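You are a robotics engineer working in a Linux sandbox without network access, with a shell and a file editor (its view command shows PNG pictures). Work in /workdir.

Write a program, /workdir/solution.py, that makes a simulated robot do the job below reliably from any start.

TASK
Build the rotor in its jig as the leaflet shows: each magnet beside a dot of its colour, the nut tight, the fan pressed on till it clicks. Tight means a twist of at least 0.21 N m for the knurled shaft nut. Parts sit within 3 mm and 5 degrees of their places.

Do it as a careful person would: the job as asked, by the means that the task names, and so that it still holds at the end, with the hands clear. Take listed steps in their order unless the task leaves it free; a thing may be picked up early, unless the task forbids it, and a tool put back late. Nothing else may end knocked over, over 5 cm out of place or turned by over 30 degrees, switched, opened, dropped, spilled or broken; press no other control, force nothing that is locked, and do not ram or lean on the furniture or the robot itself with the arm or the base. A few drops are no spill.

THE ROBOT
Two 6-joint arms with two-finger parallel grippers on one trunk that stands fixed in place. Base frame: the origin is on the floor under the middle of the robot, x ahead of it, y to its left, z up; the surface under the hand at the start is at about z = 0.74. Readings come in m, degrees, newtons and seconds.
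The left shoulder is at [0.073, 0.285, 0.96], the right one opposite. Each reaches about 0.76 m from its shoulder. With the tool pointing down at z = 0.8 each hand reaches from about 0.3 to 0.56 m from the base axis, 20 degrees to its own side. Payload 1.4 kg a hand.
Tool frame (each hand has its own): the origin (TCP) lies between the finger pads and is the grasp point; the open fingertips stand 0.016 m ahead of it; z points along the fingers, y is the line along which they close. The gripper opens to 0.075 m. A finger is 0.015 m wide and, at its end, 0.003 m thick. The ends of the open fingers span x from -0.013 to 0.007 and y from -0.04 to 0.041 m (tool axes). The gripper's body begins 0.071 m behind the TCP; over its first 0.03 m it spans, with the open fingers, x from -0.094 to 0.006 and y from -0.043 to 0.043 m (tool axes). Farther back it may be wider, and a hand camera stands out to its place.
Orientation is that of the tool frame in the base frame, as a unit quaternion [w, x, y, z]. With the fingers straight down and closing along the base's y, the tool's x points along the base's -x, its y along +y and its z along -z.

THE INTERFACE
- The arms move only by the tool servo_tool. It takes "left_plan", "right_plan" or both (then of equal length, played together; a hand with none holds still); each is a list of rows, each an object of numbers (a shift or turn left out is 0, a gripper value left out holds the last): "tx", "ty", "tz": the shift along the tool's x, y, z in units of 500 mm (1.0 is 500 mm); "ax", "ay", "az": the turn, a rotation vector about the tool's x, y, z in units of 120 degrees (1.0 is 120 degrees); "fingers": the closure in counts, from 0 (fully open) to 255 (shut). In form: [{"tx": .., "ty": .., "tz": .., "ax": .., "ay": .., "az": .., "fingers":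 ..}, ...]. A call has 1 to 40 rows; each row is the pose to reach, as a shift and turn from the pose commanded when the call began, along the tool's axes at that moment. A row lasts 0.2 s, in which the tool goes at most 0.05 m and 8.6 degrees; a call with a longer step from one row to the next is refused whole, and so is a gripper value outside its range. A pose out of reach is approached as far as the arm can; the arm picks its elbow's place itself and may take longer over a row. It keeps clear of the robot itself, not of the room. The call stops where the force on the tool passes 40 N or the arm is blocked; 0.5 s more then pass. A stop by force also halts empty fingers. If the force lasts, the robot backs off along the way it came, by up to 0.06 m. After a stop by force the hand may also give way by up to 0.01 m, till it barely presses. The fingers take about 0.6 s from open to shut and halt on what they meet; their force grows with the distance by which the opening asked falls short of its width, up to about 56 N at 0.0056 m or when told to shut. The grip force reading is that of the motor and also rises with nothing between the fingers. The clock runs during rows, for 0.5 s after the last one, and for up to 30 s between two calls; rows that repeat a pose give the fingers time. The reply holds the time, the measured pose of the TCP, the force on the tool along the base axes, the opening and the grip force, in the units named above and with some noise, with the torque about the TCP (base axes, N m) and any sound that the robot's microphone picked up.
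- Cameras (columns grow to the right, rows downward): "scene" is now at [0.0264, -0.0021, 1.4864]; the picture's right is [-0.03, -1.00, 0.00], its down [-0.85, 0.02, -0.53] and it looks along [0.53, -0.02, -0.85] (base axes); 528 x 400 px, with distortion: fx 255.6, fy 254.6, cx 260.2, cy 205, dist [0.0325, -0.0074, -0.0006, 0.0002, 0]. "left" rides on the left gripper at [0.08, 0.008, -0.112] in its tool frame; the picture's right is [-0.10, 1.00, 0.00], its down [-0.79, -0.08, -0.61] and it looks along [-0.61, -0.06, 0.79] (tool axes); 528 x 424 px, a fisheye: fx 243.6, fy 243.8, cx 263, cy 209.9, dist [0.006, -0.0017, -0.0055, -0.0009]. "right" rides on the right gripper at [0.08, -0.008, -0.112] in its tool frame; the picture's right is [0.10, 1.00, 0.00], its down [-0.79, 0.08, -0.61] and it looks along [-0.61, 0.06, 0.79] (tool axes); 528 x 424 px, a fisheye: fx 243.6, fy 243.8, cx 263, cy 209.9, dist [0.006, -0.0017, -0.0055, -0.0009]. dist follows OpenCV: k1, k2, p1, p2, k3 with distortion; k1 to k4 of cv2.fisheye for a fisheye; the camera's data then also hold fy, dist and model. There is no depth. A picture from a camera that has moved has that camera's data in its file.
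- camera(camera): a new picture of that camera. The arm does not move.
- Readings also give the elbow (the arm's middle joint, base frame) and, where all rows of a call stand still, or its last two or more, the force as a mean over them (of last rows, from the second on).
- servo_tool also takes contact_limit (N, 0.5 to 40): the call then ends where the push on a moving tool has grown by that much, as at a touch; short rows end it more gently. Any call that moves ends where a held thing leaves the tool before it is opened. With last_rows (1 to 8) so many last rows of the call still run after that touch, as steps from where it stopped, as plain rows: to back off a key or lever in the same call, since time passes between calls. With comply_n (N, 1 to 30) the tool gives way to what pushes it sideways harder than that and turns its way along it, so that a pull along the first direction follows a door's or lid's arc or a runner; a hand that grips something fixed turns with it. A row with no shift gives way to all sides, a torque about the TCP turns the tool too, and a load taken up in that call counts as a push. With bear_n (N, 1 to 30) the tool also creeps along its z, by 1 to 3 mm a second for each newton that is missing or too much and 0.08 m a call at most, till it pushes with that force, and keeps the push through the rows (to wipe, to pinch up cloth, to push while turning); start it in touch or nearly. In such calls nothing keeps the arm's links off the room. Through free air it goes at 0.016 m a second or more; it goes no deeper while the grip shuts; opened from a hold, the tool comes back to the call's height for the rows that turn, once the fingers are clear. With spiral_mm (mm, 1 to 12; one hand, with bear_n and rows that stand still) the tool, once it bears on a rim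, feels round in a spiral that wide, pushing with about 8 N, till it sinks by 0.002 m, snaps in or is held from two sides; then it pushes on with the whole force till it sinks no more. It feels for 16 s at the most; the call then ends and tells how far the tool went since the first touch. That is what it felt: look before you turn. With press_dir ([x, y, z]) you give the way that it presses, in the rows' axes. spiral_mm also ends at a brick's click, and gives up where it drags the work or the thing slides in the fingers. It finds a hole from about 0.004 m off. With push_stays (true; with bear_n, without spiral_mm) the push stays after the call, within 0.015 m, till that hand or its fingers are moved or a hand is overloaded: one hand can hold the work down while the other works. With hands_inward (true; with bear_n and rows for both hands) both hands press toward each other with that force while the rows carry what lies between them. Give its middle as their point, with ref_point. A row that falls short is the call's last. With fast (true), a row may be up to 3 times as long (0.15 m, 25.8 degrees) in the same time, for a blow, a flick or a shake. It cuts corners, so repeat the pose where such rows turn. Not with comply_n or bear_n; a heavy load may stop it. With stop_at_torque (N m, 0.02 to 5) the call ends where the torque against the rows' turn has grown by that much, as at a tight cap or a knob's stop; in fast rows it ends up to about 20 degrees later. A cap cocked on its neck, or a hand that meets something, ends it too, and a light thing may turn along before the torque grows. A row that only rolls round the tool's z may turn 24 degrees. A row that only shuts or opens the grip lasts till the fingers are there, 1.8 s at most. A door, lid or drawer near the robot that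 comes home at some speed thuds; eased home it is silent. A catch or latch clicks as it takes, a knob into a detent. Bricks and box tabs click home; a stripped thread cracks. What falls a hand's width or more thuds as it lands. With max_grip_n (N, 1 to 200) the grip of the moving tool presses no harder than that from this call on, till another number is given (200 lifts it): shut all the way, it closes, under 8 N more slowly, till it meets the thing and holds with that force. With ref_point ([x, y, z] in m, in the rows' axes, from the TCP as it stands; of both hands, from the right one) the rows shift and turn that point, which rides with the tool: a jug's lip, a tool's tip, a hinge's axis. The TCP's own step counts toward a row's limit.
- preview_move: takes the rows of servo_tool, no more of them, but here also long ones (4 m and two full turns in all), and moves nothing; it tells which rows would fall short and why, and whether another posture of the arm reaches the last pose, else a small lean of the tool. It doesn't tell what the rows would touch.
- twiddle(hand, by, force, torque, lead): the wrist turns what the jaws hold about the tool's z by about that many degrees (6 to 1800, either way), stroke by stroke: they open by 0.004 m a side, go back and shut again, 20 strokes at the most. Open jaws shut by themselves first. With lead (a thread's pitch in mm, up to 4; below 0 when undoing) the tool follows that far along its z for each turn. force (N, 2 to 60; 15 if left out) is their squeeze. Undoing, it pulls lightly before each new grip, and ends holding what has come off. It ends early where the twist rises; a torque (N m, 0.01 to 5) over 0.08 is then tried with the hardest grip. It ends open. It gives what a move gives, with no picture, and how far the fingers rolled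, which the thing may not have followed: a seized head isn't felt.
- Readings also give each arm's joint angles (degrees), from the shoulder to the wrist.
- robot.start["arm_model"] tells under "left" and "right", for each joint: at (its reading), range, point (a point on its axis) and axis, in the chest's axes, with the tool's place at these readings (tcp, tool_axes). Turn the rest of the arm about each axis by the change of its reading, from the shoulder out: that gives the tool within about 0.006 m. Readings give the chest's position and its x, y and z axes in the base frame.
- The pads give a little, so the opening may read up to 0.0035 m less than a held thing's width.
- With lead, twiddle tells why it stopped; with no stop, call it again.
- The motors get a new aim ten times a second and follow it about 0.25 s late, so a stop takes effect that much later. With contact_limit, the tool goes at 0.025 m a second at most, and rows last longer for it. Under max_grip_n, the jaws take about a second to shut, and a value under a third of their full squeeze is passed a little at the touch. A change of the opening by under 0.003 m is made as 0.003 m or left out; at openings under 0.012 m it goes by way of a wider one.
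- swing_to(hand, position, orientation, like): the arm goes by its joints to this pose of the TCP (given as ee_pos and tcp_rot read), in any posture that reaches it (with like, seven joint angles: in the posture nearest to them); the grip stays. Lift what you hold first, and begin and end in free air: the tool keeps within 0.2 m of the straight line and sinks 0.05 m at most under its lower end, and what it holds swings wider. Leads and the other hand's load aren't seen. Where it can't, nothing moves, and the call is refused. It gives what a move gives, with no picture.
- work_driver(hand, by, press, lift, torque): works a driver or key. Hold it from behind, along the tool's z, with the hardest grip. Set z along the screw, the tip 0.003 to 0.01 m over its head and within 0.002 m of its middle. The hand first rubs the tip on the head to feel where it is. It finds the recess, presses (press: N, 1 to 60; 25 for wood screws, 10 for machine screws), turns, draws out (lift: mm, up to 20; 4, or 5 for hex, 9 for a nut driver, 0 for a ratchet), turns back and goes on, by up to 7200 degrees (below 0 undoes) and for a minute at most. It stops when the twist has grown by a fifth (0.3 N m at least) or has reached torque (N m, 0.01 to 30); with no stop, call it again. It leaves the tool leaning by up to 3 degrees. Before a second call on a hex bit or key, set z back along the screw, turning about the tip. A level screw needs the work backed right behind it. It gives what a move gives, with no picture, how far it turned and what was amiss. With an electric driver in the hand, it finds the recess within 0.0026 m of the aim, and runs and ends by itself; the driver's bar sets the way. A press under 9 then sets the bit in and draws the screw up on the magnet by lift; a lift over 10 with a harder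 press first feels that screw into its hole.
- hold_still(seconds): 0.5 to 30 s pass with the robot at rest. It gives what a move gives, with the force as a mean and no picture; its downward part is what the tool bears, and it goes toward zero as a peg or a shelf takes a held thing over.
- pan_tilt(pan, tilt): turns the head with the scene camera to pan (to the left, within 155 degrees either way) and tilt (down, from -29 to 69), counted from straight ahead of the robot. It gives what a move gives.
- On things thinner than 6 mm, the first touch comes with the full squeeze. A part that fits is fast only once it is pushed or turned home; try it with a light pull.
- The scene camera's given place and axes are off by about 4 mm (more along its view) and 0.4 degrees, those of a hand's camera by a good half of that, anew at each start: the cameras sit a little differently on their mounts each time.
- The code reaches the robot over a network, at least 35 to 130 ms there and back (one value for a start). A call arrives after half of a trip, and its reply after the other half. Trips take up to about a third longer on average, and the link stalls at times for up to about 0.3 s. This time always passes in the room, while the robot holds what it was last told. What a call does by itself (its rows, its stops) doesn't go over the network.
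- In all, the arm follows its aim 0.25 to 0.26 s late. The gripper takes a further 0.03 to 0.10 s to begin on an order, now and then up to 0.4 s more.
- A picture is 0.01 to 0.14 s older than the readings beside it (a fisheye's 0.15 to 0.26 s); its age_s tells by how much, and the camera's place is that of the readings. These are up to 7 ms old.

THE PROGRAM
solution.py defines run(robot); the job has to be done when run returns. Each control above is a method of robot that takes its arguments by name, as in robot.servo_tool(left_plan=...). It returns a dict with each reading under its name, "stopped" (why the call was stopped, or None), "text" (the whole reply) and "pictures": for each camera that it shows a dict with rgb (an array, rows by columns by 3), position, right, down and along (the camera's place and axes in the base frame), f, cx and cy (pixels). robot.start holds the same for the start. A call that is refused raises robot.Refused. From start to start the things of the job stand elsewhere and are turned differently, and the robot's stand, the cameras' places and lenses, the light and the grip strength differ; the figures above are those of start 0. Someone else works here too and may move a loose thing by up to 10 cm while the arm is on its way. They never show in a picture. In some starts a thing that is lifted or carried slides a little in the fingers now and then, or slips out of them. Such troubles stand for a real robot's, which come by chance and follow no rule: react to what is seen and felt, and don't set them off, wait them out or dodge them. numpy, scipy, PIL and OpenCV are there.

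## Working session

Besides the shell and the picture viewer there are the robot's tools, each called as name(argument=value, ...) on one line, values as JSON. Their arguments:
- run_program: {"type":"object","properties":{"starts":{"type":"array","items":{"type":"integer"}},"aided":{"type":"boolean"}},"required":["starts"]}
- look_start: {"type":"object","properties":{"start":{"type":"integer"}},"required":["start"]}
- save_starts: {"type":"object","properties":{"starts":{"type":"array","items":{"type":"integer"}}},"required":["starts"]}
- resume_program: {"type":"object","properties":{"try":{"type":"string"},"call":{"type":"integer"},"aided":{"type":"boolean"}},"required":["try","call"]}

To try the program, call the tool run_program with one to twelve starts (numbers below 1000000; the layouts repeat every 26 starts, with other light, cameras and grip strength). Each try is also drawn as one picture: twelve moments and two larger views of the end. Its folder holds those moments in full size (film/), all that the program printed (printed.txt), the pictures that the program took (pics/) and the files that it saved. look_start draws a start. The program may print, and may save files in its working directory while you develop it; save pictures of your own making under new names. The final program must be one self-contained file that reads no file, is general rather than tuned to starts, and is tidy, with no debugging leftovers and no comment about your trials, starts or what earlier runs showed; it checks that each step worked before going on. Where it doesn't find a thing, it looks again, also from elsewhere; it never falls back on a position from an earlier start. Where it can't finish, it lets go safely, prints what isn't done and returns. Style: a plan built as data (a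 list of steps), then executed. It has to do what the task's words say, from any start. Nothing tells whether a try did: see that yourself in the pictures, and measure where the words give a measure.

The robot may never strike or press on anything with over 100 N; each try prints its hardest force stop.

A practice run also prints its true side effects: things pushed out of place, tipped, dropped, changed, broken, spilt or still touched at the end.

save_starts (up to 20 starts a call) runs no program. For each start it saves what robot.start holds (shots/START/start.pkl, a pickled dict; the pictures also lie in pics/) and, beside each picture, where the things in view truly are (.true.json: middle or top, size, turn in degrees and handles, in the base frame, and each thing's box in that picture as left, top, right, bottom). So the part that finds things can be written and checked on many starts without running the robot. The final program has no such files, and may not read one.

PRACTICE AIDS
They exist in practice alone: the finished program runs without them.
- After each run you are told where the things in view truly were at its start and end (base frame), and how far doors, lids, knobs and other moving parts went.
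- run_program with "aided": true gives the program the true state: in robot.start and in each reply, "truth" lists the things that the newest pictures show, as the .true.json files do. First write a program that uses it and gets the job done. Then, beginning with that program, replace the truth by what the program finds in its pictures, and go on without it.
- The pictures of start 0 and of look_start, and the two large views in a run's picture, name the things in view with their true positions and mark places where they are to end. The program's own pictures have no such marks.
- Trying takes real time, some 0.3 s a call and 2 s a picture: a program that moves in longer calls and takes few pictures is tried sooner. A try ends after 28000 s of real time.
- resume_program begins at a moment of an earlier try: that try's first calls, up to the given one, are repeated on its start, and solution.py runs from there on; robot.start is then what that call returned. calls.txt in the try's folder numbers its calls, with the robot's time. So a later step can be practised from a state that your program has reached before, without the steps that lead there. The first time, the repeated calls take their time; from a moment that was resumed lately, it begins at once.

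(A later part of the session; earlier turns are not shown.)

```bash
cd /workdir; cat src/e_arm.py src/f_plan.py
```

```text
# ---------------------------------------------------------------- driving the arms

OPEN = 75 * MM
FRICTION = DEG * np.array([0.04, 0.28, 0.13, 0.5, 0.45, 0.37])
STIFFNESS = np.array([400, 400, 400, 14, 14, 14])
WEIGHT = {"shaft": 1.6, "core": 3.8, "ring": 0.9, "nut": 0.4}
MOST_BIAS = spread(4, 4, 4, 1, 1, 1)
LEAST_BEND = 10 * DEG   # a straighter elbow may flip over and stick


class Trouble(Exception):
    """A step didn't go as it should."""


class Rig:
    """The robot, with its latest readings and what has been learnt from them."""

    def __init__(self, robot):
        self.robot, self.world, self.state, self.snapped = robot, World(), {}, False
        self.take(robot.start)
        self.arms = {hand: Arm(self, hand) for hand in HANDS}

    def take(self, reply):
        self.state.update(reply)
        self.snapped |= any(line.startswith("heard") and ("snap" in line or "click" in line)
                            for line in reply.get("text", "").splitlines())
        for hand in HANDS:
            self.world.note(hand, self.reading(hand))
            self.world.width[hand] = self.state[hand + "_width"]

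    def reading(self, hand):
        w, x, y, z = self.state[hand + "_tcp_rot"]
        return pose(self.state[hand + "_ee_pos"], Rotation.from_quat([x, y, z, w]).as_matrix())

    def call(self, control, **arguments):
        try:
            reply = getattr(self.robot, control)(**arguments)
        except self.robot.Refused as refusal:
            raise Trouble(f"{control} was refused: {refusal}") from None
        self.take(reply)
        return reply

    def picture(self, camera):
        time.sleep(0.5)
        return Picture(self.call("camera", camera=camera)["pictures"][camera])


class Arm:
    """Poses given to an arm are true ones; only its aim is counted as the readings are."""

    def __init__(self, rig, hand):
        self.rig, self.world, self.hand = rig, rig.world, hand
        self.aim, self.aim_known, self.bias = rig.reading(hand), False, np.zeros(6)
        self.held, self.held_width = None, 0.0

    @property
    def tool(self):
        return self.world.tool(self.hand)

    @property
    def width(self):
        return self.world.width[self.hand]

    def send(self, aims, width=None, **options):
        """Play a list of aims, in steps and calls as long as servo_tool takes them."""
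        steps = []
        for last, aim in zip([self.aim] + aims, aims):
            steps += along(last, aim, 45 * MM, 8 * DEG)
        for part in np.array_split(steps, len(steps) // 20 + 1):
            rows = []
            for step in inverse(self.aim) @ part:
                values = np.r_[step[:3, 3] / 0.5, Rotation.from_matrix(step[:3, :3]).as_rotvec() / (120 * DEG)]
                rows.append(dict(zip(("tx", "ty", "tz", "ax", "ay", "az"), values.tolist())))
                if width is not None:
                    rows[-1]["fingers"] = int(np.clip(round(255 * (1 - width / OPEN)), 0, 255))
            reply = self.rig.call("servo_tool", **{self.hand + "_plan": rows}, **options)
            self.aim, stopped = part[-1], reply["stopped"] or "out of reach" in reply["text"] and "the arm can't go there"
            if stopped:
                for arm in self.rig.arms.values():
                    arm.aim, arm.aim_known = self.rig.reading(arm.hand), False
            if self.held and self.width < 0.6 * self.held_width:
                thing, self.held, thing.upset = self.held, None, True
                self.world.put(thing, upright(*self.world.pose(thing)[:2, 3], TABLE), spread(15, 15, 0.1, 0.1, 0.1, 3))
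                raise Trouble(f"the {thing.kind} slipped out of the fingers")
            if stopped:
                raise Trouble(stopped)

    def grip(self, width, force=200):
        self.send([self.aim], width, max_grip_n=force)

    def shut_on(self, grip, what):
        self.grip(0, grip.force)
        if not -3.5 * MM < self.width - grip.width < 0.4 * MM:
            raise Trouble(f"the grip missed the {what}")

    def find_aim(self):
        """After a stop the robot's own aim is not known: set it anew, where the arm stands."""
        if not self.aim_known:
            self.aim, self.aim_known = self.rig.reading(self.hand), True
            self.rig.call("swing_to", hand=self.hand, position=self.aim[:3, 3].tolist(),
                          orientation=self.rig.state[self.hand + "_tcp_rot"],
                          like=self.rig.state[self.hand + "_joint angles"])

    def aim_for(self, q, way, push):
        """The aim that brings joints, moving that way, to q: they stop short, and give under a load or a push."""
        T, axes, points = forward(self.hand, q)
        weight = (WEIGHT.get(self.held.kind, 0) if self.held else 0) - push
        sag = weight * (np.cross(T[:3, 3] - points, UP) * axes).sum(1) / STIFFNESS
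        slack = FRICTION * np.tanh(np.cbrt(4 * way / FRICTION))
        aim = nudged(forward(self.hand, q + sag + slack)[0], self.bias)
        return forward(self.hand, joints_for(self.hand, aim, LEAST_BEND)[0])[0]

    def follow(self, goals, rest=2, push=0.0):
        """Take the tool through the goals, pushing down with a force at each, and rest for some rows."""
        self.find_aim()
        joints = [self.world.joints[self.hand]] * 3
        joints += [joints_for(self.hand, self.world.reading_for(self.hand, goal))[0] for goal in goals]
        aims = [self.aim_for(q, q - before, force)
                for before, q, force in zip(joints, joints[3:], np.broadcast_to(push, len(goals)))]
        self.send(aims + aims[-1:] * rest)

    def line(self, goal, step=12 * MM):
        self.follow(along(self.tool, goal, step, 5 * DEG))

    def travel(self, goal):
        """Go through free air, round whatever stands in the way."""
        points = np.vstack([finger_cloud(self.width), BODY_CLOUD])
        if self.held:
            points = np.vstack([points, carry(self.held.base, cloud(self.held.shapes, 8 * MM))])
        self.bias *= np.exp(-np.linalg.norm(gap(self.tool, goal)[:3]) / 0.3)
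        for corner in route(self.hand, self.tool, goal, points, self.world.standing()):
            self.follow(between(self.hand, self.tool, corner, 35 * MM, 7 * DEG), rest=0)

    def settle(self, goal, point, within, tries=8):
        """Bring the tool to goal, so that a point given in its axes is within (across, up, tilt) of its place."""
        for attempt in range(tries):
            miss, twist = carry(goal, point) - carry(self.tool, point), gap(self.tool, goal)[3:]
            off = np.array([np.linalg.norm(miss[:2]), abs(miss[2]), np.linalg.norm(twist)])
            if (off < np.multiply(within, 1 + 0.1 * attempt)).all():
                return
            self.line(goal)
            if np.linalg.norm(gap(self.tool, goal)[:3]) > 6 * MM and np.linalg.norm(self.rig.state[self.hand + "_force"]) > 12:
                raise Trouble("something is in the hand's way")
            self.bias = np.clip(self.bias + 0.3 * gap(self.tool, goal), -MOST_BIAS, MOST_BIAS)

    def bear(self, rotation, pushes, shift=0.0):
        """Press down with the fingertips where they stand, with one force after the other, or drag them along."""
        there = pose(carry(self.tool, TIP) - rotation @ TIP, rotation)
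        self.follow([shifted(there, shift * share) for share in np.linspace(0, 1, len(pushes))], push=pushes)


# ---------------------------------------------------------------- choosing grips and ways

PAD, TIP = np.array([0, 0, 9 * MM]), np.array([5.9 * MM, 0, 15.6 * MM])
Grip = namedtuple("Grip", "tips width room force headings frame point roll", defaults=[PAD, 0.0])
ANY_HEADING, ALONG, ACROSS = DEG * np.arange(-180, 180, 5), (0, np.pi), (np.pi / 2, -np.pi / 2)


def grip_on(lie, x, tips, width, room, force, headings):
    """A grip on a part that lies so: where along it, the fingertips' height, its width, extra opening, squeeze in N."""
    return Grip(tips * MM, width * MM, room * MM, force, headings, inverse(lie) @ pose([x * MM, 0, 0]))


GRIPS = {
    "shaft": [grip_on(STANDING, 0, 80, 12, 24, 45, ANY_HEADING),
              grip_on(ON_TIP, -24, 4, 12, 20, 200, ALONG), grip_on(ON_STUB, -21, 40, 12, 20, 200, ALONG)],
    "core": [grip_on(STANDING, 0, 12, 56, 19, 50, ANY_HEADING), grip_on(OVERTURNED["core"], 0, 8, 56, 19, 200, ALONG),
             grip_on(ON_RIM["core"], -5, 19, 56, 19, 200, ALONG), grip_on(ON_RIM["core"], 0, 20, 32, 20, 200, ACROSS)],
    "ring": [grip_on(STANDING, 0, 5.5, 28, 18, 40, ANY_HEADING), grip_on(OVERTURNED["ring"], 0, 3, 54, 18, 40, ALONG)],
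    "nut": [grip_on(STANDING, 0, 4, 28, 16, 40, ANY_HEADING),
            grip_on(ON_RIM["nut"], -4.5, 5, 28, 16, 40, ALONG), grip_on(ON_RIM["nut"], 0, 10, 12, 16, 40, ACROSS)],
    "fan": [grip_on(STANDING, 0, 3, 54, 18, 35, ANY_HEADING), grip_on(OVERTURNED["fan"], 0, 2, 54, 18, 35, ALONG),
            grip_on(ON_RIM["fan"], -3, 18, 54, 18, 35, ALONG), grip_on(ON_RIM["fan"], 0, 30, 15, 16, 35, ACROSS)],
    **dict.fromkeys(MAGNETS, [
        grip_on(STANDING, 0, 20, 16, 12, 50, ALONG), grip_on(STANDING, 0, 20, 5, 14, 50, ACROSS),
        *(grip_on(FLAT, x, 0.8, 16, 12, 50, ALONG) for x in (-9.5, 9.5)), grip_on(FLAT, 0, 0.8, 32, 12, 50, ACROSS),
        *(grip_on(ON_EDGE, x, 3, 5, 14, 50, ALONG) for x in (-8, 8)), grip_on(ON_EDGE, 0, 5, 32, 12, 50, ACROSS)]),
}
End = namedtuple("End", "poses rise opening")   # where a part may lie, how far it goes straight up, share of the opening
Hold = namedtuple("Hold", "cost hand grip tool picks")   # the tool's pose in the part's axes, the pose picked at each end
NO_HOLD = Hold(np.inf, None, None, None, None)
RUN_UP = 55 * MM
PITCHES = DEG * np.r_[10:55:2.5, 55:71:5]
PARKED = {hand: pose([0.22, 0.5 * SIDE[hand], 0.98], pointing(45 * DEG * SIDE[hand], 10 * DEG)) for hand in HANDS}


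def cloud(shapes, step):
    return np.vstack([shape.edges(np.ones(3), step)[:, :3] for shape in shapes])


FINGER_CLOUD = {side: np.vstack([cloud(FINGERS[side][:3], 4 * MM), cloud(FINGERS[side][3:], 11 * MM)])
                for side in FINGERS}
BODY_CLOUD = cloud(PALM + CAMERA_ARM, 12 * MM)


def finger_cloud(width):
    return np.vstack([points + [0, side * width / 2, 0] for side, points in FINGER_CLOUD.items()])


def distances(points, scene, far=25 * MM):
    """How near a cloud of points comes to each body of a scene."""
    out = np.full(len(scene), far)
    low, high = points.min(0), points.max(0)
    for k, (shapes, T) in enumerate(scene):
        for shape in shapes:
            middle = carry(T, shape.middle)
            if np.linalg.norm(middle - np.clip(middle, low, high)) < shape.bound + far:
                out[k] = min(out[k], shape.distance((points - T[:3, 3]) @ T[:3, :3]).min())
    return out


def clearance(points, scene, far=25 * MM):
    return distances(points, scene, far).min(initial=far)


def gripping(grip, heading, pitch):
    """The tool's pose in the axes of a part that it grips."""
    R = pointing(heading, pitch, grip.roll)
    return grip.frame @ pose(np.r_[-(R @ grip.point)[:2], grip.tips - (R @ TIP)[2]], R)


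def strain(hand, T):
    """The cost of working at the arm's limits."""
    ease = ease_of_reach(hand, T)
    return np.where(ease > 4, 60 / np.clip(ease, 4, 60) - 1, np.inf)


def crowding(T, width, scene):
    """The cost of the hand's nearness to things, at a pose and on its last stretch there; the fingertips may graze."""
    fingers = carry(T, finger_cloud(width)) + UP * 2 * MM
    body = np.vstack([carry(backed(T, far), BODY_CLOUD) for far in np.linspace(0, RUN_UP, 4)])
    room = np.r_[distances(fingers, scene), distances(body, scene, 40 * MM) / 2 - 2 * MM, body[:, 2].min() - TABLE]
    return np.inf if room.min() < 0.5 * MM or fingers[:, 2].min() < TABLE else 12 * np.exp(-room / (3 * MM)).sum()


def best_hold(ends, grips, scene, hands=HANDS, failed=()):
    """The easiest hold on a part that serves at each of ends, and is unlike the tool poses that have failed."""
    options = []
    for grip in [grip for grip in grips if tilt_of(ends[0].poses[0] @ grip.frame) < 25 * DEG]:
        tools = np.array([gripping(grip, heading, pitch) for heading in grip.headings for pitch in PITCHES])
        for hand in hands:
            strains = []
            for end in ends:
                T = np.array(end.poses)[:, None] @ tools
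                lean = ((pitch_of(T) / DEG - 27) / 15) ** 2 / len(ends)
                shunned = sum(8 * np.exp(-np.square((T - other) * [3, 3, 3, 10]).sum((-1, -2))) for other in failed)
                strains.append(np.maximum(strain(hand, T), strain(hand, shifted(T, UP * end.rise))) + lean + shunned)
            least = sum(each.min(0) for each in strains)
            options += [(least[i], hand, grip, tools[i], [each[:, i] - each[:, i].min() for each in strains])
                        for i in np.flatnonzero(least < np.inf)]
    best = NO_HOLD
    for cost, hand, grip, tool, extras in sorted(options, key=lambda option: option[0]):
        picks = []
        for end, extra in zip(ends, extras):
            more, pick = np.inf, 0
            for k in np.argsort(extra)[:8]:
                if extra[k] < min(more, best.cost - cost):
                    crowd = crowding(end.poses[k] @ tool, grip.width + end.opening * grip.room, scene)
                    more, pick = min((more, pick), (extra[k] + crowd, k))
            cost, picks = cost + more, picks + [pick]
            if cost >= best.cost:
                break
        else:
            best = Hold(cost, hand, grip, tool, picks)
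    return best


def best_swing(T, grip):
    """The hand, pitch, and first and last heading of the longest easy clockwise stroke round an upright part."""
    options = []
    for hand in HANDS:
        out = T[:3, 3] - SHOULDER[hand]
        headings = np.arctan2(out[1], out[0]) + DEG * np.linspace(52, -52, 17)
        for pitch in DEG * np.arange(25, 46, 5):
            ease = ease_of_reach(hand, pose(T[:3, 3]) @ [gripping(grip, heading, pitch) for heading in headings])
            worth = np.minimum(ease[ease > 10], 20).sum() - abs(pitch / DEG - 30)
            options.append((worth, hand, pitch, headings[ease > 10]))
    _, hand, pitch, headings = max(options, key=lambda option: option[0])
    return hand, pitch, headings[0], headings[-1]


def along(start, goal, step, angle):
    """Poses from start, left out, to goal, along a straight line."""
    whole = gap(start, goal)
    count = int(max(np.linalg.norm(whole[:3]) / step, np.linalg.norm(whole[3:]) / angle)) + 1
    return [nudged(start, whole * (i + 1) / count) for i in range(count)]


def between(hand, start, goal, step, angle):
    """Poses from start, left out, to goal, along a straight line of the joints."""
    q0, q1 = joints_for(hand, start)[0], joints_for(hand, goal)[0]
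    poses = np.array([forward(hand, q0 + (q1 - q0) * share)[0] for share in np.linspace(0, 1, 7)])
    legs = np.array([gap(a, b) for a, b in zip(poses, poses[1:])])
    count = 6 * max(np.linalg.norm(legs[:, :3], axis=1).max() / step, np.linalg.norm(legs[:, 3:], axis=1).max() / angle)
    return [forward(hand, q0 + (q1 - q0) * share)[0] for share in np.linspace(0, 1, int(count) + 2)[1:]]


def inward(hand, T):
    """The level direction from a pose toward a shoulder."""
    return unit((SHOULDER[hand] - T[:3, 3]) * [1, 1, 0])


def lifted(hand, T, height):
    """T raised to a height, and drawn toward the shoulder as far as the arm needs for it."""
    choices = [shifted(T, UP * max(height - T[2, 3], 0) + inward(hand, T) * far) for far in np.arange(0, 0.4, 0.01)]
    return max(choices, key=lambda choice: min(ease_of_reach(hand, choice), 12))


def backed(tool, far):
    return shifted(tool, far * unit(UP * 0.4 - tool[:3, 2]))


def level_axes(tool):
    """A level pose at the finger pads, with y along the line on which they close."""
    return upright(*carry(tool, PAD), np.arctan2(-tool[0, 1], tool[1, 1]))


def route(hand, start, goal, points, scene):
    """The corners of a low way for the hand's cloud of points that keeps clear of a scene."""
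    def room(T):
        cloud_there = carry(T, points)
        return min(clearance(cloud_there, scene), cloud_there[:, 2].min() - TABLE)

    def tightness(corners):
        worst = 0.0
        for a, b in zip([start] + corners, corners):
            for T in between(hand, a, b, 12 * MM, 5 * DEG):
                needed = min(own + 0.25 * np.linalg.norm(T[:3, 3] - end[:3, 3]) for end, own in ends)
                worst = max(worst, min(needed, 22 * MM) - room(T))
        return worst

    ends = [(T, min(room(T), 8 * MM) - 2 * MM) for T in (start, goal)]
    ways = [[goal]] + [[lifted(hand, T, height) for T in (start, goal) if T[2, 3] < height] + [goal]
                       for height in np.arange(0.82, 1.05, 0.03)]
    tried = []
    for corners in ways:
        tried.append((tightness(corners), corners))
        if tried[-1][0] <= 0:
            break
    return min(tried, key=lambda way: way[0])[1]
```

```bash
cd /workdir; cat src/g_bench.py src/d_find.py
```

```text
# ---------------------------------------------------------------- looking at the bench

FOUND, PROPPED = spread(15, 15, 0.1, 0.1, 0.1, 6), spread(10, 10, 4, 6, 6, 6)
RESTING = spread(1.5, 1.5, 0.1, 0.1, 0.1, 2)
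WOBBLE = spread(0, 0, 0.03, 0.25, 0.25, 0.3)
SLIP = spread(0.06, 0.01, 0.08, 0.04, 0.3, 0.3)
ABOVE, ASIDE = (15 * DEG, 40 * MM, 160 * MM), (25 * DEG, -55 * MM, 140 * MM)   # the tool's pitch, lead and height
LOOKOUTS = {hand: [pose([x, y * SIDE[hand], z], pointing(heading * DEG * SIDE[hand], pitch * DEG))
                   for x, y, z, heading, pitch in ((0.36, 0.16, 0.97, -15, 10), (0.48, 0.12, 0.93, -30, 25),
                                                   (0.5, 0.33, 0.95, 0, 15))] for hand in HANDS}


class Bench:
    """Keeps track of where everything is."""

    def __init__(self, robot):
        self.rig = Rig(robot)
        self.world, self.arms = self.rig.world, self.rig.arms
        self.part, self.magnets, self.dots, self.rotor, self.picture = {}, [], [], None, None
        self.tried = []

    def look(self, hand, slips=(1,), **options):
        """Take a picture and learn from it; a held part may have shifted in the fingers since the last."""
        self.picture, arm = self.rig.picture(hand), self.arms[hand]
        if self.rotor:
            self.world.doubt(self.rotor, WOBBLE, self.world.pose(self.part["jig"]) @ pose(UP * 27 * MM))
        for slip in slips:
            if arm.held:
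                rolls = arm.held.kind not in MAGNETS
                self.world.doubt(arm.held, slip * SLIP * [1, 1, 1, 1, 1, 1 if rolls else 0.1], level_axes(arm.tool))
            shares = self.world.observe(hand, self.picture, **options)
            if not arm.held or shares.get(arm.held, 0) > GOOD_SHARE:
                break
        return shares

    def sees(self, hand, thing, share=FAIR_SHARE):
        return self.look(hand).get(thing, 0) > share

    def parked(self, hand):
        return np.linalg.norm(gap(self.arms[hand].tool, PARKED[hand])[:3]) < 50 * MM

    def park(self, but=None):
        for hand in HANDS:
            if hand != but and not self.parked(hand):
                self.arms[hand].travel(PARKED[hand])

    def survey(self):
        """Find everything with the head's camera, then learn each arm's errors from its own camera."""
        for thing in list(self.world.things):
            self.world.remove(thing)
        for arm in self.arms.values():
            arm.line(shifted(arm.tool, UP * max(0.97 - arm.tool[2, 3], 0)), 30 * MM)
        self.park()
        self.rig.call("pan_tilt", pan=0, tilt=55)
        picture = self.rig.picture("scene")
        view = self.world.view("scene", picture)
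        self.world.add("leaflet", view.leaflet(), RESTING)
        for kinds in (("holder", "jig", "stand"), ("fan", "core", "shaft", "ring", "nut")):
            view.blank(self.world.standing())
            for kind, fit in view.find({kind: LOOKS[kind][:1] for kind in kinds}).items():
                self.part[kind] = self.world.add(kind, fit.pose if fit.likeness else upright(*BENCH[1], TABLE), FOUND)
                self.part[kind].shapes = LOOKS[kind][0].shapes
        self.world.observe("scene", picture)
        for hand, arm in self.arms.items():
            self.park(but=hand)
            for lookout in LOOKOUTS[hand][:2]:
                arm.travel(lookout)
                self.look(hand, fingers=True)
        shaft, ring = self.part["shaft"], self.part["ring"]
        if not any(self.inspect(thing, share=GOOD_SHARE) for thing in (shaft, ring)):   # from afar they look alike
            for thing, T in ((shaft, ring.base), (ring, shaft.base)):
                self.world.put(thing, view.match(thing.shapes, T, (15, 15)).pose, FOUND)

    def inspect(self, thing, stance=ABOVE, slant=0.0, share=FAIR_SHARE):
        """Look at a thing from near by; gives the view, if it is there."""
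        pitch, lead, height = stance
        centre, options = carry(self.world.pose(thing), thing.shapes[0].middle * self.toppled(thing)), []
        for hand in HANDS:
            out = centre - SHOULDER[hand]
            heading = np.arctan2(out[1], out[0]) + slant
            wish = pose([*centre[:2] + polar(lead, heading), TABLE + height], pointing(heading, pitch))
            goal = lifted(hand, wish, centre[2] + 120 * MM if lead > 0 else 0)
            cost = np.linalg.norm(gap(wish, goal)[:2]) + 0.1 * np.linalg.norm(out) + 0.025 * self.parked(hand)
            options.append((cost, hand, goal))
        _, hand, goal = min(options, key=lambda option: option[0])
        self.park(but=hand)
        if self.arms[hand].width < OPEN - 8 * MM:
            self.arms[hand].grip(OPEN)
        self.arms[hand].travel(goal)
        return self.world.view(hand, self.picture) if self.sees(hand, thing, share) else None

    def overviews(self):
        """Views of the bench from one place after another."""
        self.park()
        yield self.world.view("scene", self.rig.picture("scene"))
        for hand, arm in self.arms.items():
            for lookout in LOOKOUTS[hand]:
                self.park(but=hand)
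                arm.travel(lookout)
                self.look(hand)
                yield self.world.view(hand, self.picture)

    def toppled(self, thing):
        return tilt_of(self.world.pose(thing)) > 25 * DEG

    def spot(self, thing, view):
        """Seek a thing in a view, however it may lie; tells whether it was found."""
        if thing.kind in MAGNETS:
            view.blank(self.world.scene(thing, *(self.part[kind] for kind in ("holder", "stand", "jig"))))
            view.keep(thing.kind)
        else:
            view.blank(self.world.scene(thing))
        looks = [look._replace(yaws=np.add(look.yaws, yaw_of(self.world.pose(thing) @ inverse(look.lie))))
                 for look in LOOKS[thing.kind]]
        fit = view.find({thing.kind: looks})[thing.kind]
        if fit.likeness > 0.4:
            thing.shapes = fit.shapes
            self.prop(thing, fit.pose, view.eye)
        return fit.likeness > 0.4

    def prop(self, thing, T, eye):
        """Note where a thing seems to lie on the bench; seen against another, it lies on that, nearer to the eye."""
        scene, middle = self.world.standing(thing), carry(T, thing.shapes[0].middle)
        foot, way = np.r_[middle[:2], TABLE + 0.3 * MM], (eye - middle) / (eye - middle)[2]
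        shift = way * next((up for up in MM * np.arange(18) if clearance(foot[None] + way * up, scene) > 0), 0)
        alone = clearance(carry(T, cloud(thing.shapes, 3 * MM)), scene) > 3 * MM
        self.world.put(thing, shifted(T, shift), FOUND if alone else PROPPED, about=pose(middle + shift))

    def examine(self, thing):
        """See from near by and from several sides how a thing lies; gives the last view, if it is there."""
        if self.spot(thing, self.inspect(thing, share=-1)):
            if thing.kind in OVERTURNED and not self.toppled(thing):
                self.read_face(thing)
            thing.upset = self.toppled(thing)
            views = filter(None, (self.inspect(thing, slant=slant * DEG, share=0.42) for slant in (-40, 40, 0)))
            return next(views, None) and next(views, None)

    def read_face(self, thing):
        """A part that looks plain round its bore lies upside down."""
        view, look = self.inspect(thing, ASIDE, share=-1), LOOKS[thing.kind][-1]
        face = view.match(thing.shapes, self.world.pose(thing), (15, 15)).pose[:3, 3] + UP * thing.shapes[0].high
        points = face + MM * np.array([[*polar(radius, angle), 0] for radius in (10, 12.5, 15) for angle in FULL_TURN])
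        if np.linalg.norm(view.sample(points).std(0)) < 0.15:
            thing.shapes = look.shapes
            self.world.put(thing, upright(*view.level(face - view.eye, TABLE + look.lie[2, 3]), TABLE) @ look.lie, 2 * RESTING)

    def seek(self, thing):
        """Seek a thing all over the bench; gives a near view of it."""
        for overview in self.overviews():
            view = self.spot(thing, overview) and self.examine(thing)
            if view:
                return view
        raise Trouble(f"the {thing.kind} can't be found")

    def locate(self, thing):
        """Look at a thing from near by, and seek it if it has gone; gives the view."""
        if thing.kind in MAGNETS or thing.upset:
            view = self.examine(thing)
        else:
            thing.shapes = LOOKS[thing.kind][0].shapes
            self.world.doubt(thing, RESTING)
            view = self.inspect(thing, share=0.85 if thing.kind == "holder" else GOOD_SHARE)
        view = view or self.seek(thing)
        if thing.kind in KEYED and not self.toppled(thing):
            self.read_mark(thing, view)
        return view

    def read_mark(self, thing, view):
        """Find how a shaft or core is turned, from its white mark, and the colours of the core's dots."""
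        shapes = core_shapes(["purple"] * 6) if thing.kind == "core" else SHAPES["shaft"]
        yaws = DEG * np.arange(-180, 180, 4)
        for slant in (50 * DEG, -50 * DEG, None):
            at = self.world.pose(thing)[:3, 3]
            misfit = view.choose([[(shapes, upright(*at, yaw))] for yaw in yaws], view.window(shapes, pose(at), 0))
            best = yaws[misfit.argmin()]
            rival = misfit[np.abs(wrap(yaws - best)) > 14 * DEG].min()
            if rival - misfit.min() > 0.1 * (np.median(misfit) - misfit.min()) + 1 or not slant:
                break
            view = self.inspect(thing, slant=slant) or view
        T = upright(*at, best)
        if thing.kind == "core":
            dots = carry(T, np.array([[*polar(DOT_RADIUS, angle), 32] for angle in SLOTS]) * MM)
            self.dots = ["red" if red - blue > 0.5 else "blue" for red, blue in view.tints(dots)]
            shapes = core_shapes(self.dots)
        thing.shapes = shapes
        self.world.put(thing, T, spread(0.7, 0.7, 0.2, 0.3, 0.3, 3))

    def read_magnets(self):
        """See which pockets of the holder still have a magnet, and of which colour."""
        holder = self.part["holder"]
        while self.magnets:
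            self.world.remove(self.magnets.pop())
        view = self.locate(holder)
        seen, holder.shapes = self.world.pose(holder), SHAPES["holder"]
        self.world.put(holder, upright(*seen[:2, 3], TABLE, yaw_of(seen)), spread(0.7, 0.7, 0.1, 0.1, 0.1, 0.7))
        for x, y in POCKETS:
            T = self.world.pose(holder) @ upright(x * MM, y * MM, POCKET_FLOOR, np.pi / 2)
            red, blue = np.median(view.tints(carry(T, np.outer([16, 18, 20], UP) * MM)), axis=0)
            if red > 0.75 or blue > 0.12:
                self.magnets.append(self.world.add("red" if red > 0.75 else "blue", T, spread(0.7, 0.7, 0.1, 0.7, 0.7, 2)))


# ---------------------------------------------------------------- finding things in a picture

def lying(foot, height, tip, roll=0):
    """The pose of a toppled part whose foot points along x, from mm and degrees."""
    return pose(np.array([foot, 0, height]) * MM, Rotation.from_euler("YZ", [-tip, roll], degrees=True).as_matrix())


BENCH = np.array([[0.22, -0.58], [0.92, 0.58]])
STANDING, FLAT, ON_EDGE = np.eye(4), lying(16, 2.5, 90), lying(16, 8, 90, 90)
ON_TIP, ON_STUB = lying(55, 35.9, 106), lying(48, 4.8, 57)
ON_RIM = {"core": lying(16, 28, 90), "nut": lying(6, 14, 90), "fan": lying(7.5, 27, 90)}
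LEANING = lying(2, 48, 74)   # the ring can't stand on its rim; let go like this, it tips onto its foot
OVERTURNED = {"core": lying(0, 32, 180), "ring": lying(0, 13, 180), "fan": lying(0, 15, 180)}
HALF_TURN, FULL_TURN = DEG * np.arange(-90, 90, 15), DEG * np.arange(0, 360, 15)
Look = namedtuple("Look", "shapes lie yaws onward", defaults=[STANDING, [0], STANDING])
LOOKS = {   # the ways in which a thing may stand or lie, the turns at which to seek it so, and how to lay it next
    **{kind: [Look(SHAPES[kind])] for kind in ("jig", "stand")},
    **{colour: [Look(SHAPES[colour], lie, HALF_TURN) for lie in (STANDING, FLAT, ON_EDGE)] for colour in MAGNETS},
    "shaft": [Look(SHAPES["shaft"][:-1]), *(Look(SHAPES["shaft"][:-1], lie, FULL_TURN) for lie in (ON_TIP, ON_STUB))],
    "core": [Look([Drum(28, 0, 32, "iron", "iron side"), disc(24, 32, "plate"), disc(17, 32.1, "iron"), disc(6.4, 32.2, "hole")]),
             Look(SHAPES["core"][:1], ON_RIM["core"], HALF_TURN), Look(SHAPES["core"][:1], OVERTURNED["core"], [], ON_RIM["core"])],
    "ring": [Look(SHAPES["ring"]), Look(SHAPES["ring"], OVERTURNED["ring"], [], LEANING)],
    "nut": [Look(SHAPES["nut"]), Look(SHAPES["nut"], ON_RIM["nut"], HALF_TURN)],
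    "fan": [Look(SHAPES["fan"]), Look(SHAPES["fan"], ON_RIM["fan"], HALF_TURN),
            Look(SHAPES["fan"], OVERTURNED["fan"], [], ON_RIM["fan"])],
    "holder": [Look(SHAPES["holder"] + [box((8, 2.5), 15, 37, "purple", "purple", at, outline=False) for at in POCKETS],
                    yaws=DEG * np.arange(-174, 1, 6))],
}
Fit = namedtuple("Fit", "likeness pose shapes")
NO_FIT = Fit(0.0, None, None)


class View:
    """A picture from a known place, with the spot on the bench that lies behind each pixel."""

    def __init__(self, picture, camera):
        self.picture, self.camera, self.eye = picture, camera, camera[:3, 3]
        uv = np.dstack(np.meshgrid(*map(np.arange, picture.rgb.shape[1::-1])))
        self.rays = (picture.directions(uv) @ camera[:3, :3].T).reshape(picture.rgb.shape)
        self.ground = self.level(self.rays, TABLE)
        self.bench = ((self.ground > BENCH[0]) & (self.ground < BENCH[1])).all(-1) & picture.holds(uv)
        self.colours = features(picture.rgb)
        green = self.bench & (self.colours[..., 1] < -0.25)
        self.colours -= np.median(self.colours[green], axis=0) if green.any() else PALETTE[0]

    def level(self, rays, z):
        return self.eye[:2] + rays[..., :2] * (z - self.eye[2]) / np.minimum(rays[..., 2:], -1e-6)

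    def pixel(self, points):
        return self.picture.pixels((points - self.eye) @ self.camera[:3, :3])

    def window(self, shapes, T, margin):
        """The rows and columns that hold a body."""
        corners = np.array([s.middle + s.bound * way for s in shapes for way in np.r_[np.eye(3), -np.eye(3)]])
        uv = self.pixel(carry(T, corners))
        low, high = np.maximum(uv.min(0) - margin, 0).astype(int), np.maximum(uv.max(0) + margin + 1, 0).astype(int)
        return slice(low[1], high[1]), slice(low[0], high[0])

    def render(self, scene, window):
        """The colours, less the bench's, and the owners that a scene would give in a window."""
        rays = self.rays[window]
        _, colour, owner = cast(scene, self.eye, rays.reshape(-1, 3))
        return (PALETTE - PALETTE[0])[colour].reshape(rays.shape), owner.reshape(rays.shape[:2])

    def blank(self, scene):
        """Paint over what is already explained."""
        hidden = self.render(scene, np.s_[:, :])[1] >= 0
        self.colours[(cv2.dilate(hidden.astype(np.uint8), np.ones((3, 3))) > 0) | ~self.bench] = 0

    def keep(self, colour):
        """Paint over all but what has the hue of a colour."""
        own, heed = PALETTE[COLOUR_INDEX[colour]] - PALETTE[0], HEED[COLOUR_INDEX[colour]] * [0, 1, 1]
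        alike = np.linalg.norm((self.colours - own) * heed, axis=-1, keepdims=True) < 0.45 * np.linalg.norm(own * heed)
        self.colours = alike * own.astype(np.float32)

    def leaflet(self):
        """The leaflet's pose, from the lower edge of the largest bright patch."""
        bright = (self.bench & (self.colours[..., 0] > 0.45)).astype(np.uint8)
        _, labels, stats, _ = cv2.connectedComponentsWithStats(bright)
        sheet = labels == 1 + stats[1:, cv2.CC_STAT_AREA].argmax()
        columns = np.flatnonzero(sheet.any(0))
        x, y = self.ground[len(sheet) - 1 - sheet[::-1, columns].argmax(0), columns].T
        slope, start = siegelslopes(x, y)
        ends = y[np.abs(start + slope * y - x) < 10 * MM]
        middle = (ends.min() + ends.max()) / 2
        return upright(start + slope * middle, middle, TABLE, -np.arctan(slope))

    def patches(self):
        """Middle and half size, in pixels, of each patch that isn't of the bench's colour."""
        odd = self.bench & (np.linalg.norm(cv2.blur(self.colours, (2, 2)) * [0.7, 1, 0.7], axis=-1) > 0.33)
        joined = cv2.morphologyEx(odd.astype(np.uint8), cv2.MORPH_CLOSE, np.ones((3, 3)))
        _, _, stats, _ = cv2.connectedComponentsWithStats(joined)
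        return [(s[:2] + s[2:4] // 2, s[2:4] // 2) for s in stats[1:] if s[4] >= 12]

    def match(self, shapes, T, reach):
        """Slide the looks of a body over the picture; gives the best fit."""
        rows, columns = self.window(shapes, T, 3)
        template, owner = self.render([(shapes, T)], (rows, columns))
        if not (owner >= 0).any():
            return Fit(0.0, T, shapes)
        template = cv2.GaussianBlur(template, (0, 0), 0.8)
        mask = cv2.dilate((owner >= 0).astype(np.float32), np.ones((5, 5)))
        padded = np.pad(self.colours, ((reach[1],) * 2, (reach[0],) * 2, (0, 0)))
        area = padded[rows.start:, columns.start:][:len(mask) + 2 * reach[1], :mask.shape[1] + 2 * reach[0]]
        own = (template ** 2).sum()
        energy = cv2.matchTemplate((area ** 2).sum(-1), mask, cv2.TM_CCORR)
        likeness = 2 * cv2.matchTemplate(area, template, cv2.TM_CCORR) / (own + energy)
        _, best, _, at = cv2.minMaxLoc(likeness)
        middle = carry(T, shapes[0].middle)
        ray = self.picture.directions(self.pixel(middle) + at - reach)[0] @ self.camera[:3, :3].T
        return Fit(best, shifted(T, np.r_[self.level(ray, middle[2]) - middle[:2], 0]), shapes)

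    def find(self, looks):
        """The best fit of each of several kinds of thing, given with their looks; no two are in the same place."""
        kinds, places, fits = list(looks), [], []
        for (u, v), half in self.patches():
            for kind in kinds:
                fit = max((self.match(look.shapes, upright(*self.ground[v, u], TABLE, yaw) @ look.lie, half + 6)
                           for look in looks[kind] for yaw in look.yaws), key=lambda fit: fit.likeness)
                at = self.pixel(carry(fit.pose, fit.shapes[0].middle))
                place = next((i for i, other in enumerate(places) if np.linalg.norm(at - other) < 7), len(places))
                places[place:place + 1] = [at]
                fits.append((kind, place, fit))
        table = {(kind, place): fit for kind, place, fit in sorted(fits, key=lambda entry: entry[2].likeness)}
        worth = [[table.get((kind, place), NO_FIT).likeness for place in range(len(places) + len(kinds))] for kind in kinds]
        return {kind: table.get((kind, place), NO_FIT) for kind, place in zip(kinds, linear_sum_assignment(worth, True)[1])}

    def choose(self, scenes, window):
        """For each of several scenes, how badly it explains the pixels on which they differ."""
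        looks = np.array([cv2.GaussianBlur(self.render(scene, window)[0], (0, 0), 0.7) for scene in scenes])
        differ = looks.std(0).sum(-1) > 0.02
        error = self.colours[window][differ] - looks[:, differ]
        error -= np.median(error, axis=(0, 1))
        return np.minimum((error ** 2).sum(-1), 1.5).sum(1)

    def sample(self, points):
        return self.picture.sample(((points - self.eye) @ self.camera[:3, :3])[None], self.colours)[0]

    def tints(self, points):
        """How much redder and how much bluer than the bench each point looks."""
        return self.sample(points)[:, 1:] * [1, -1]
```

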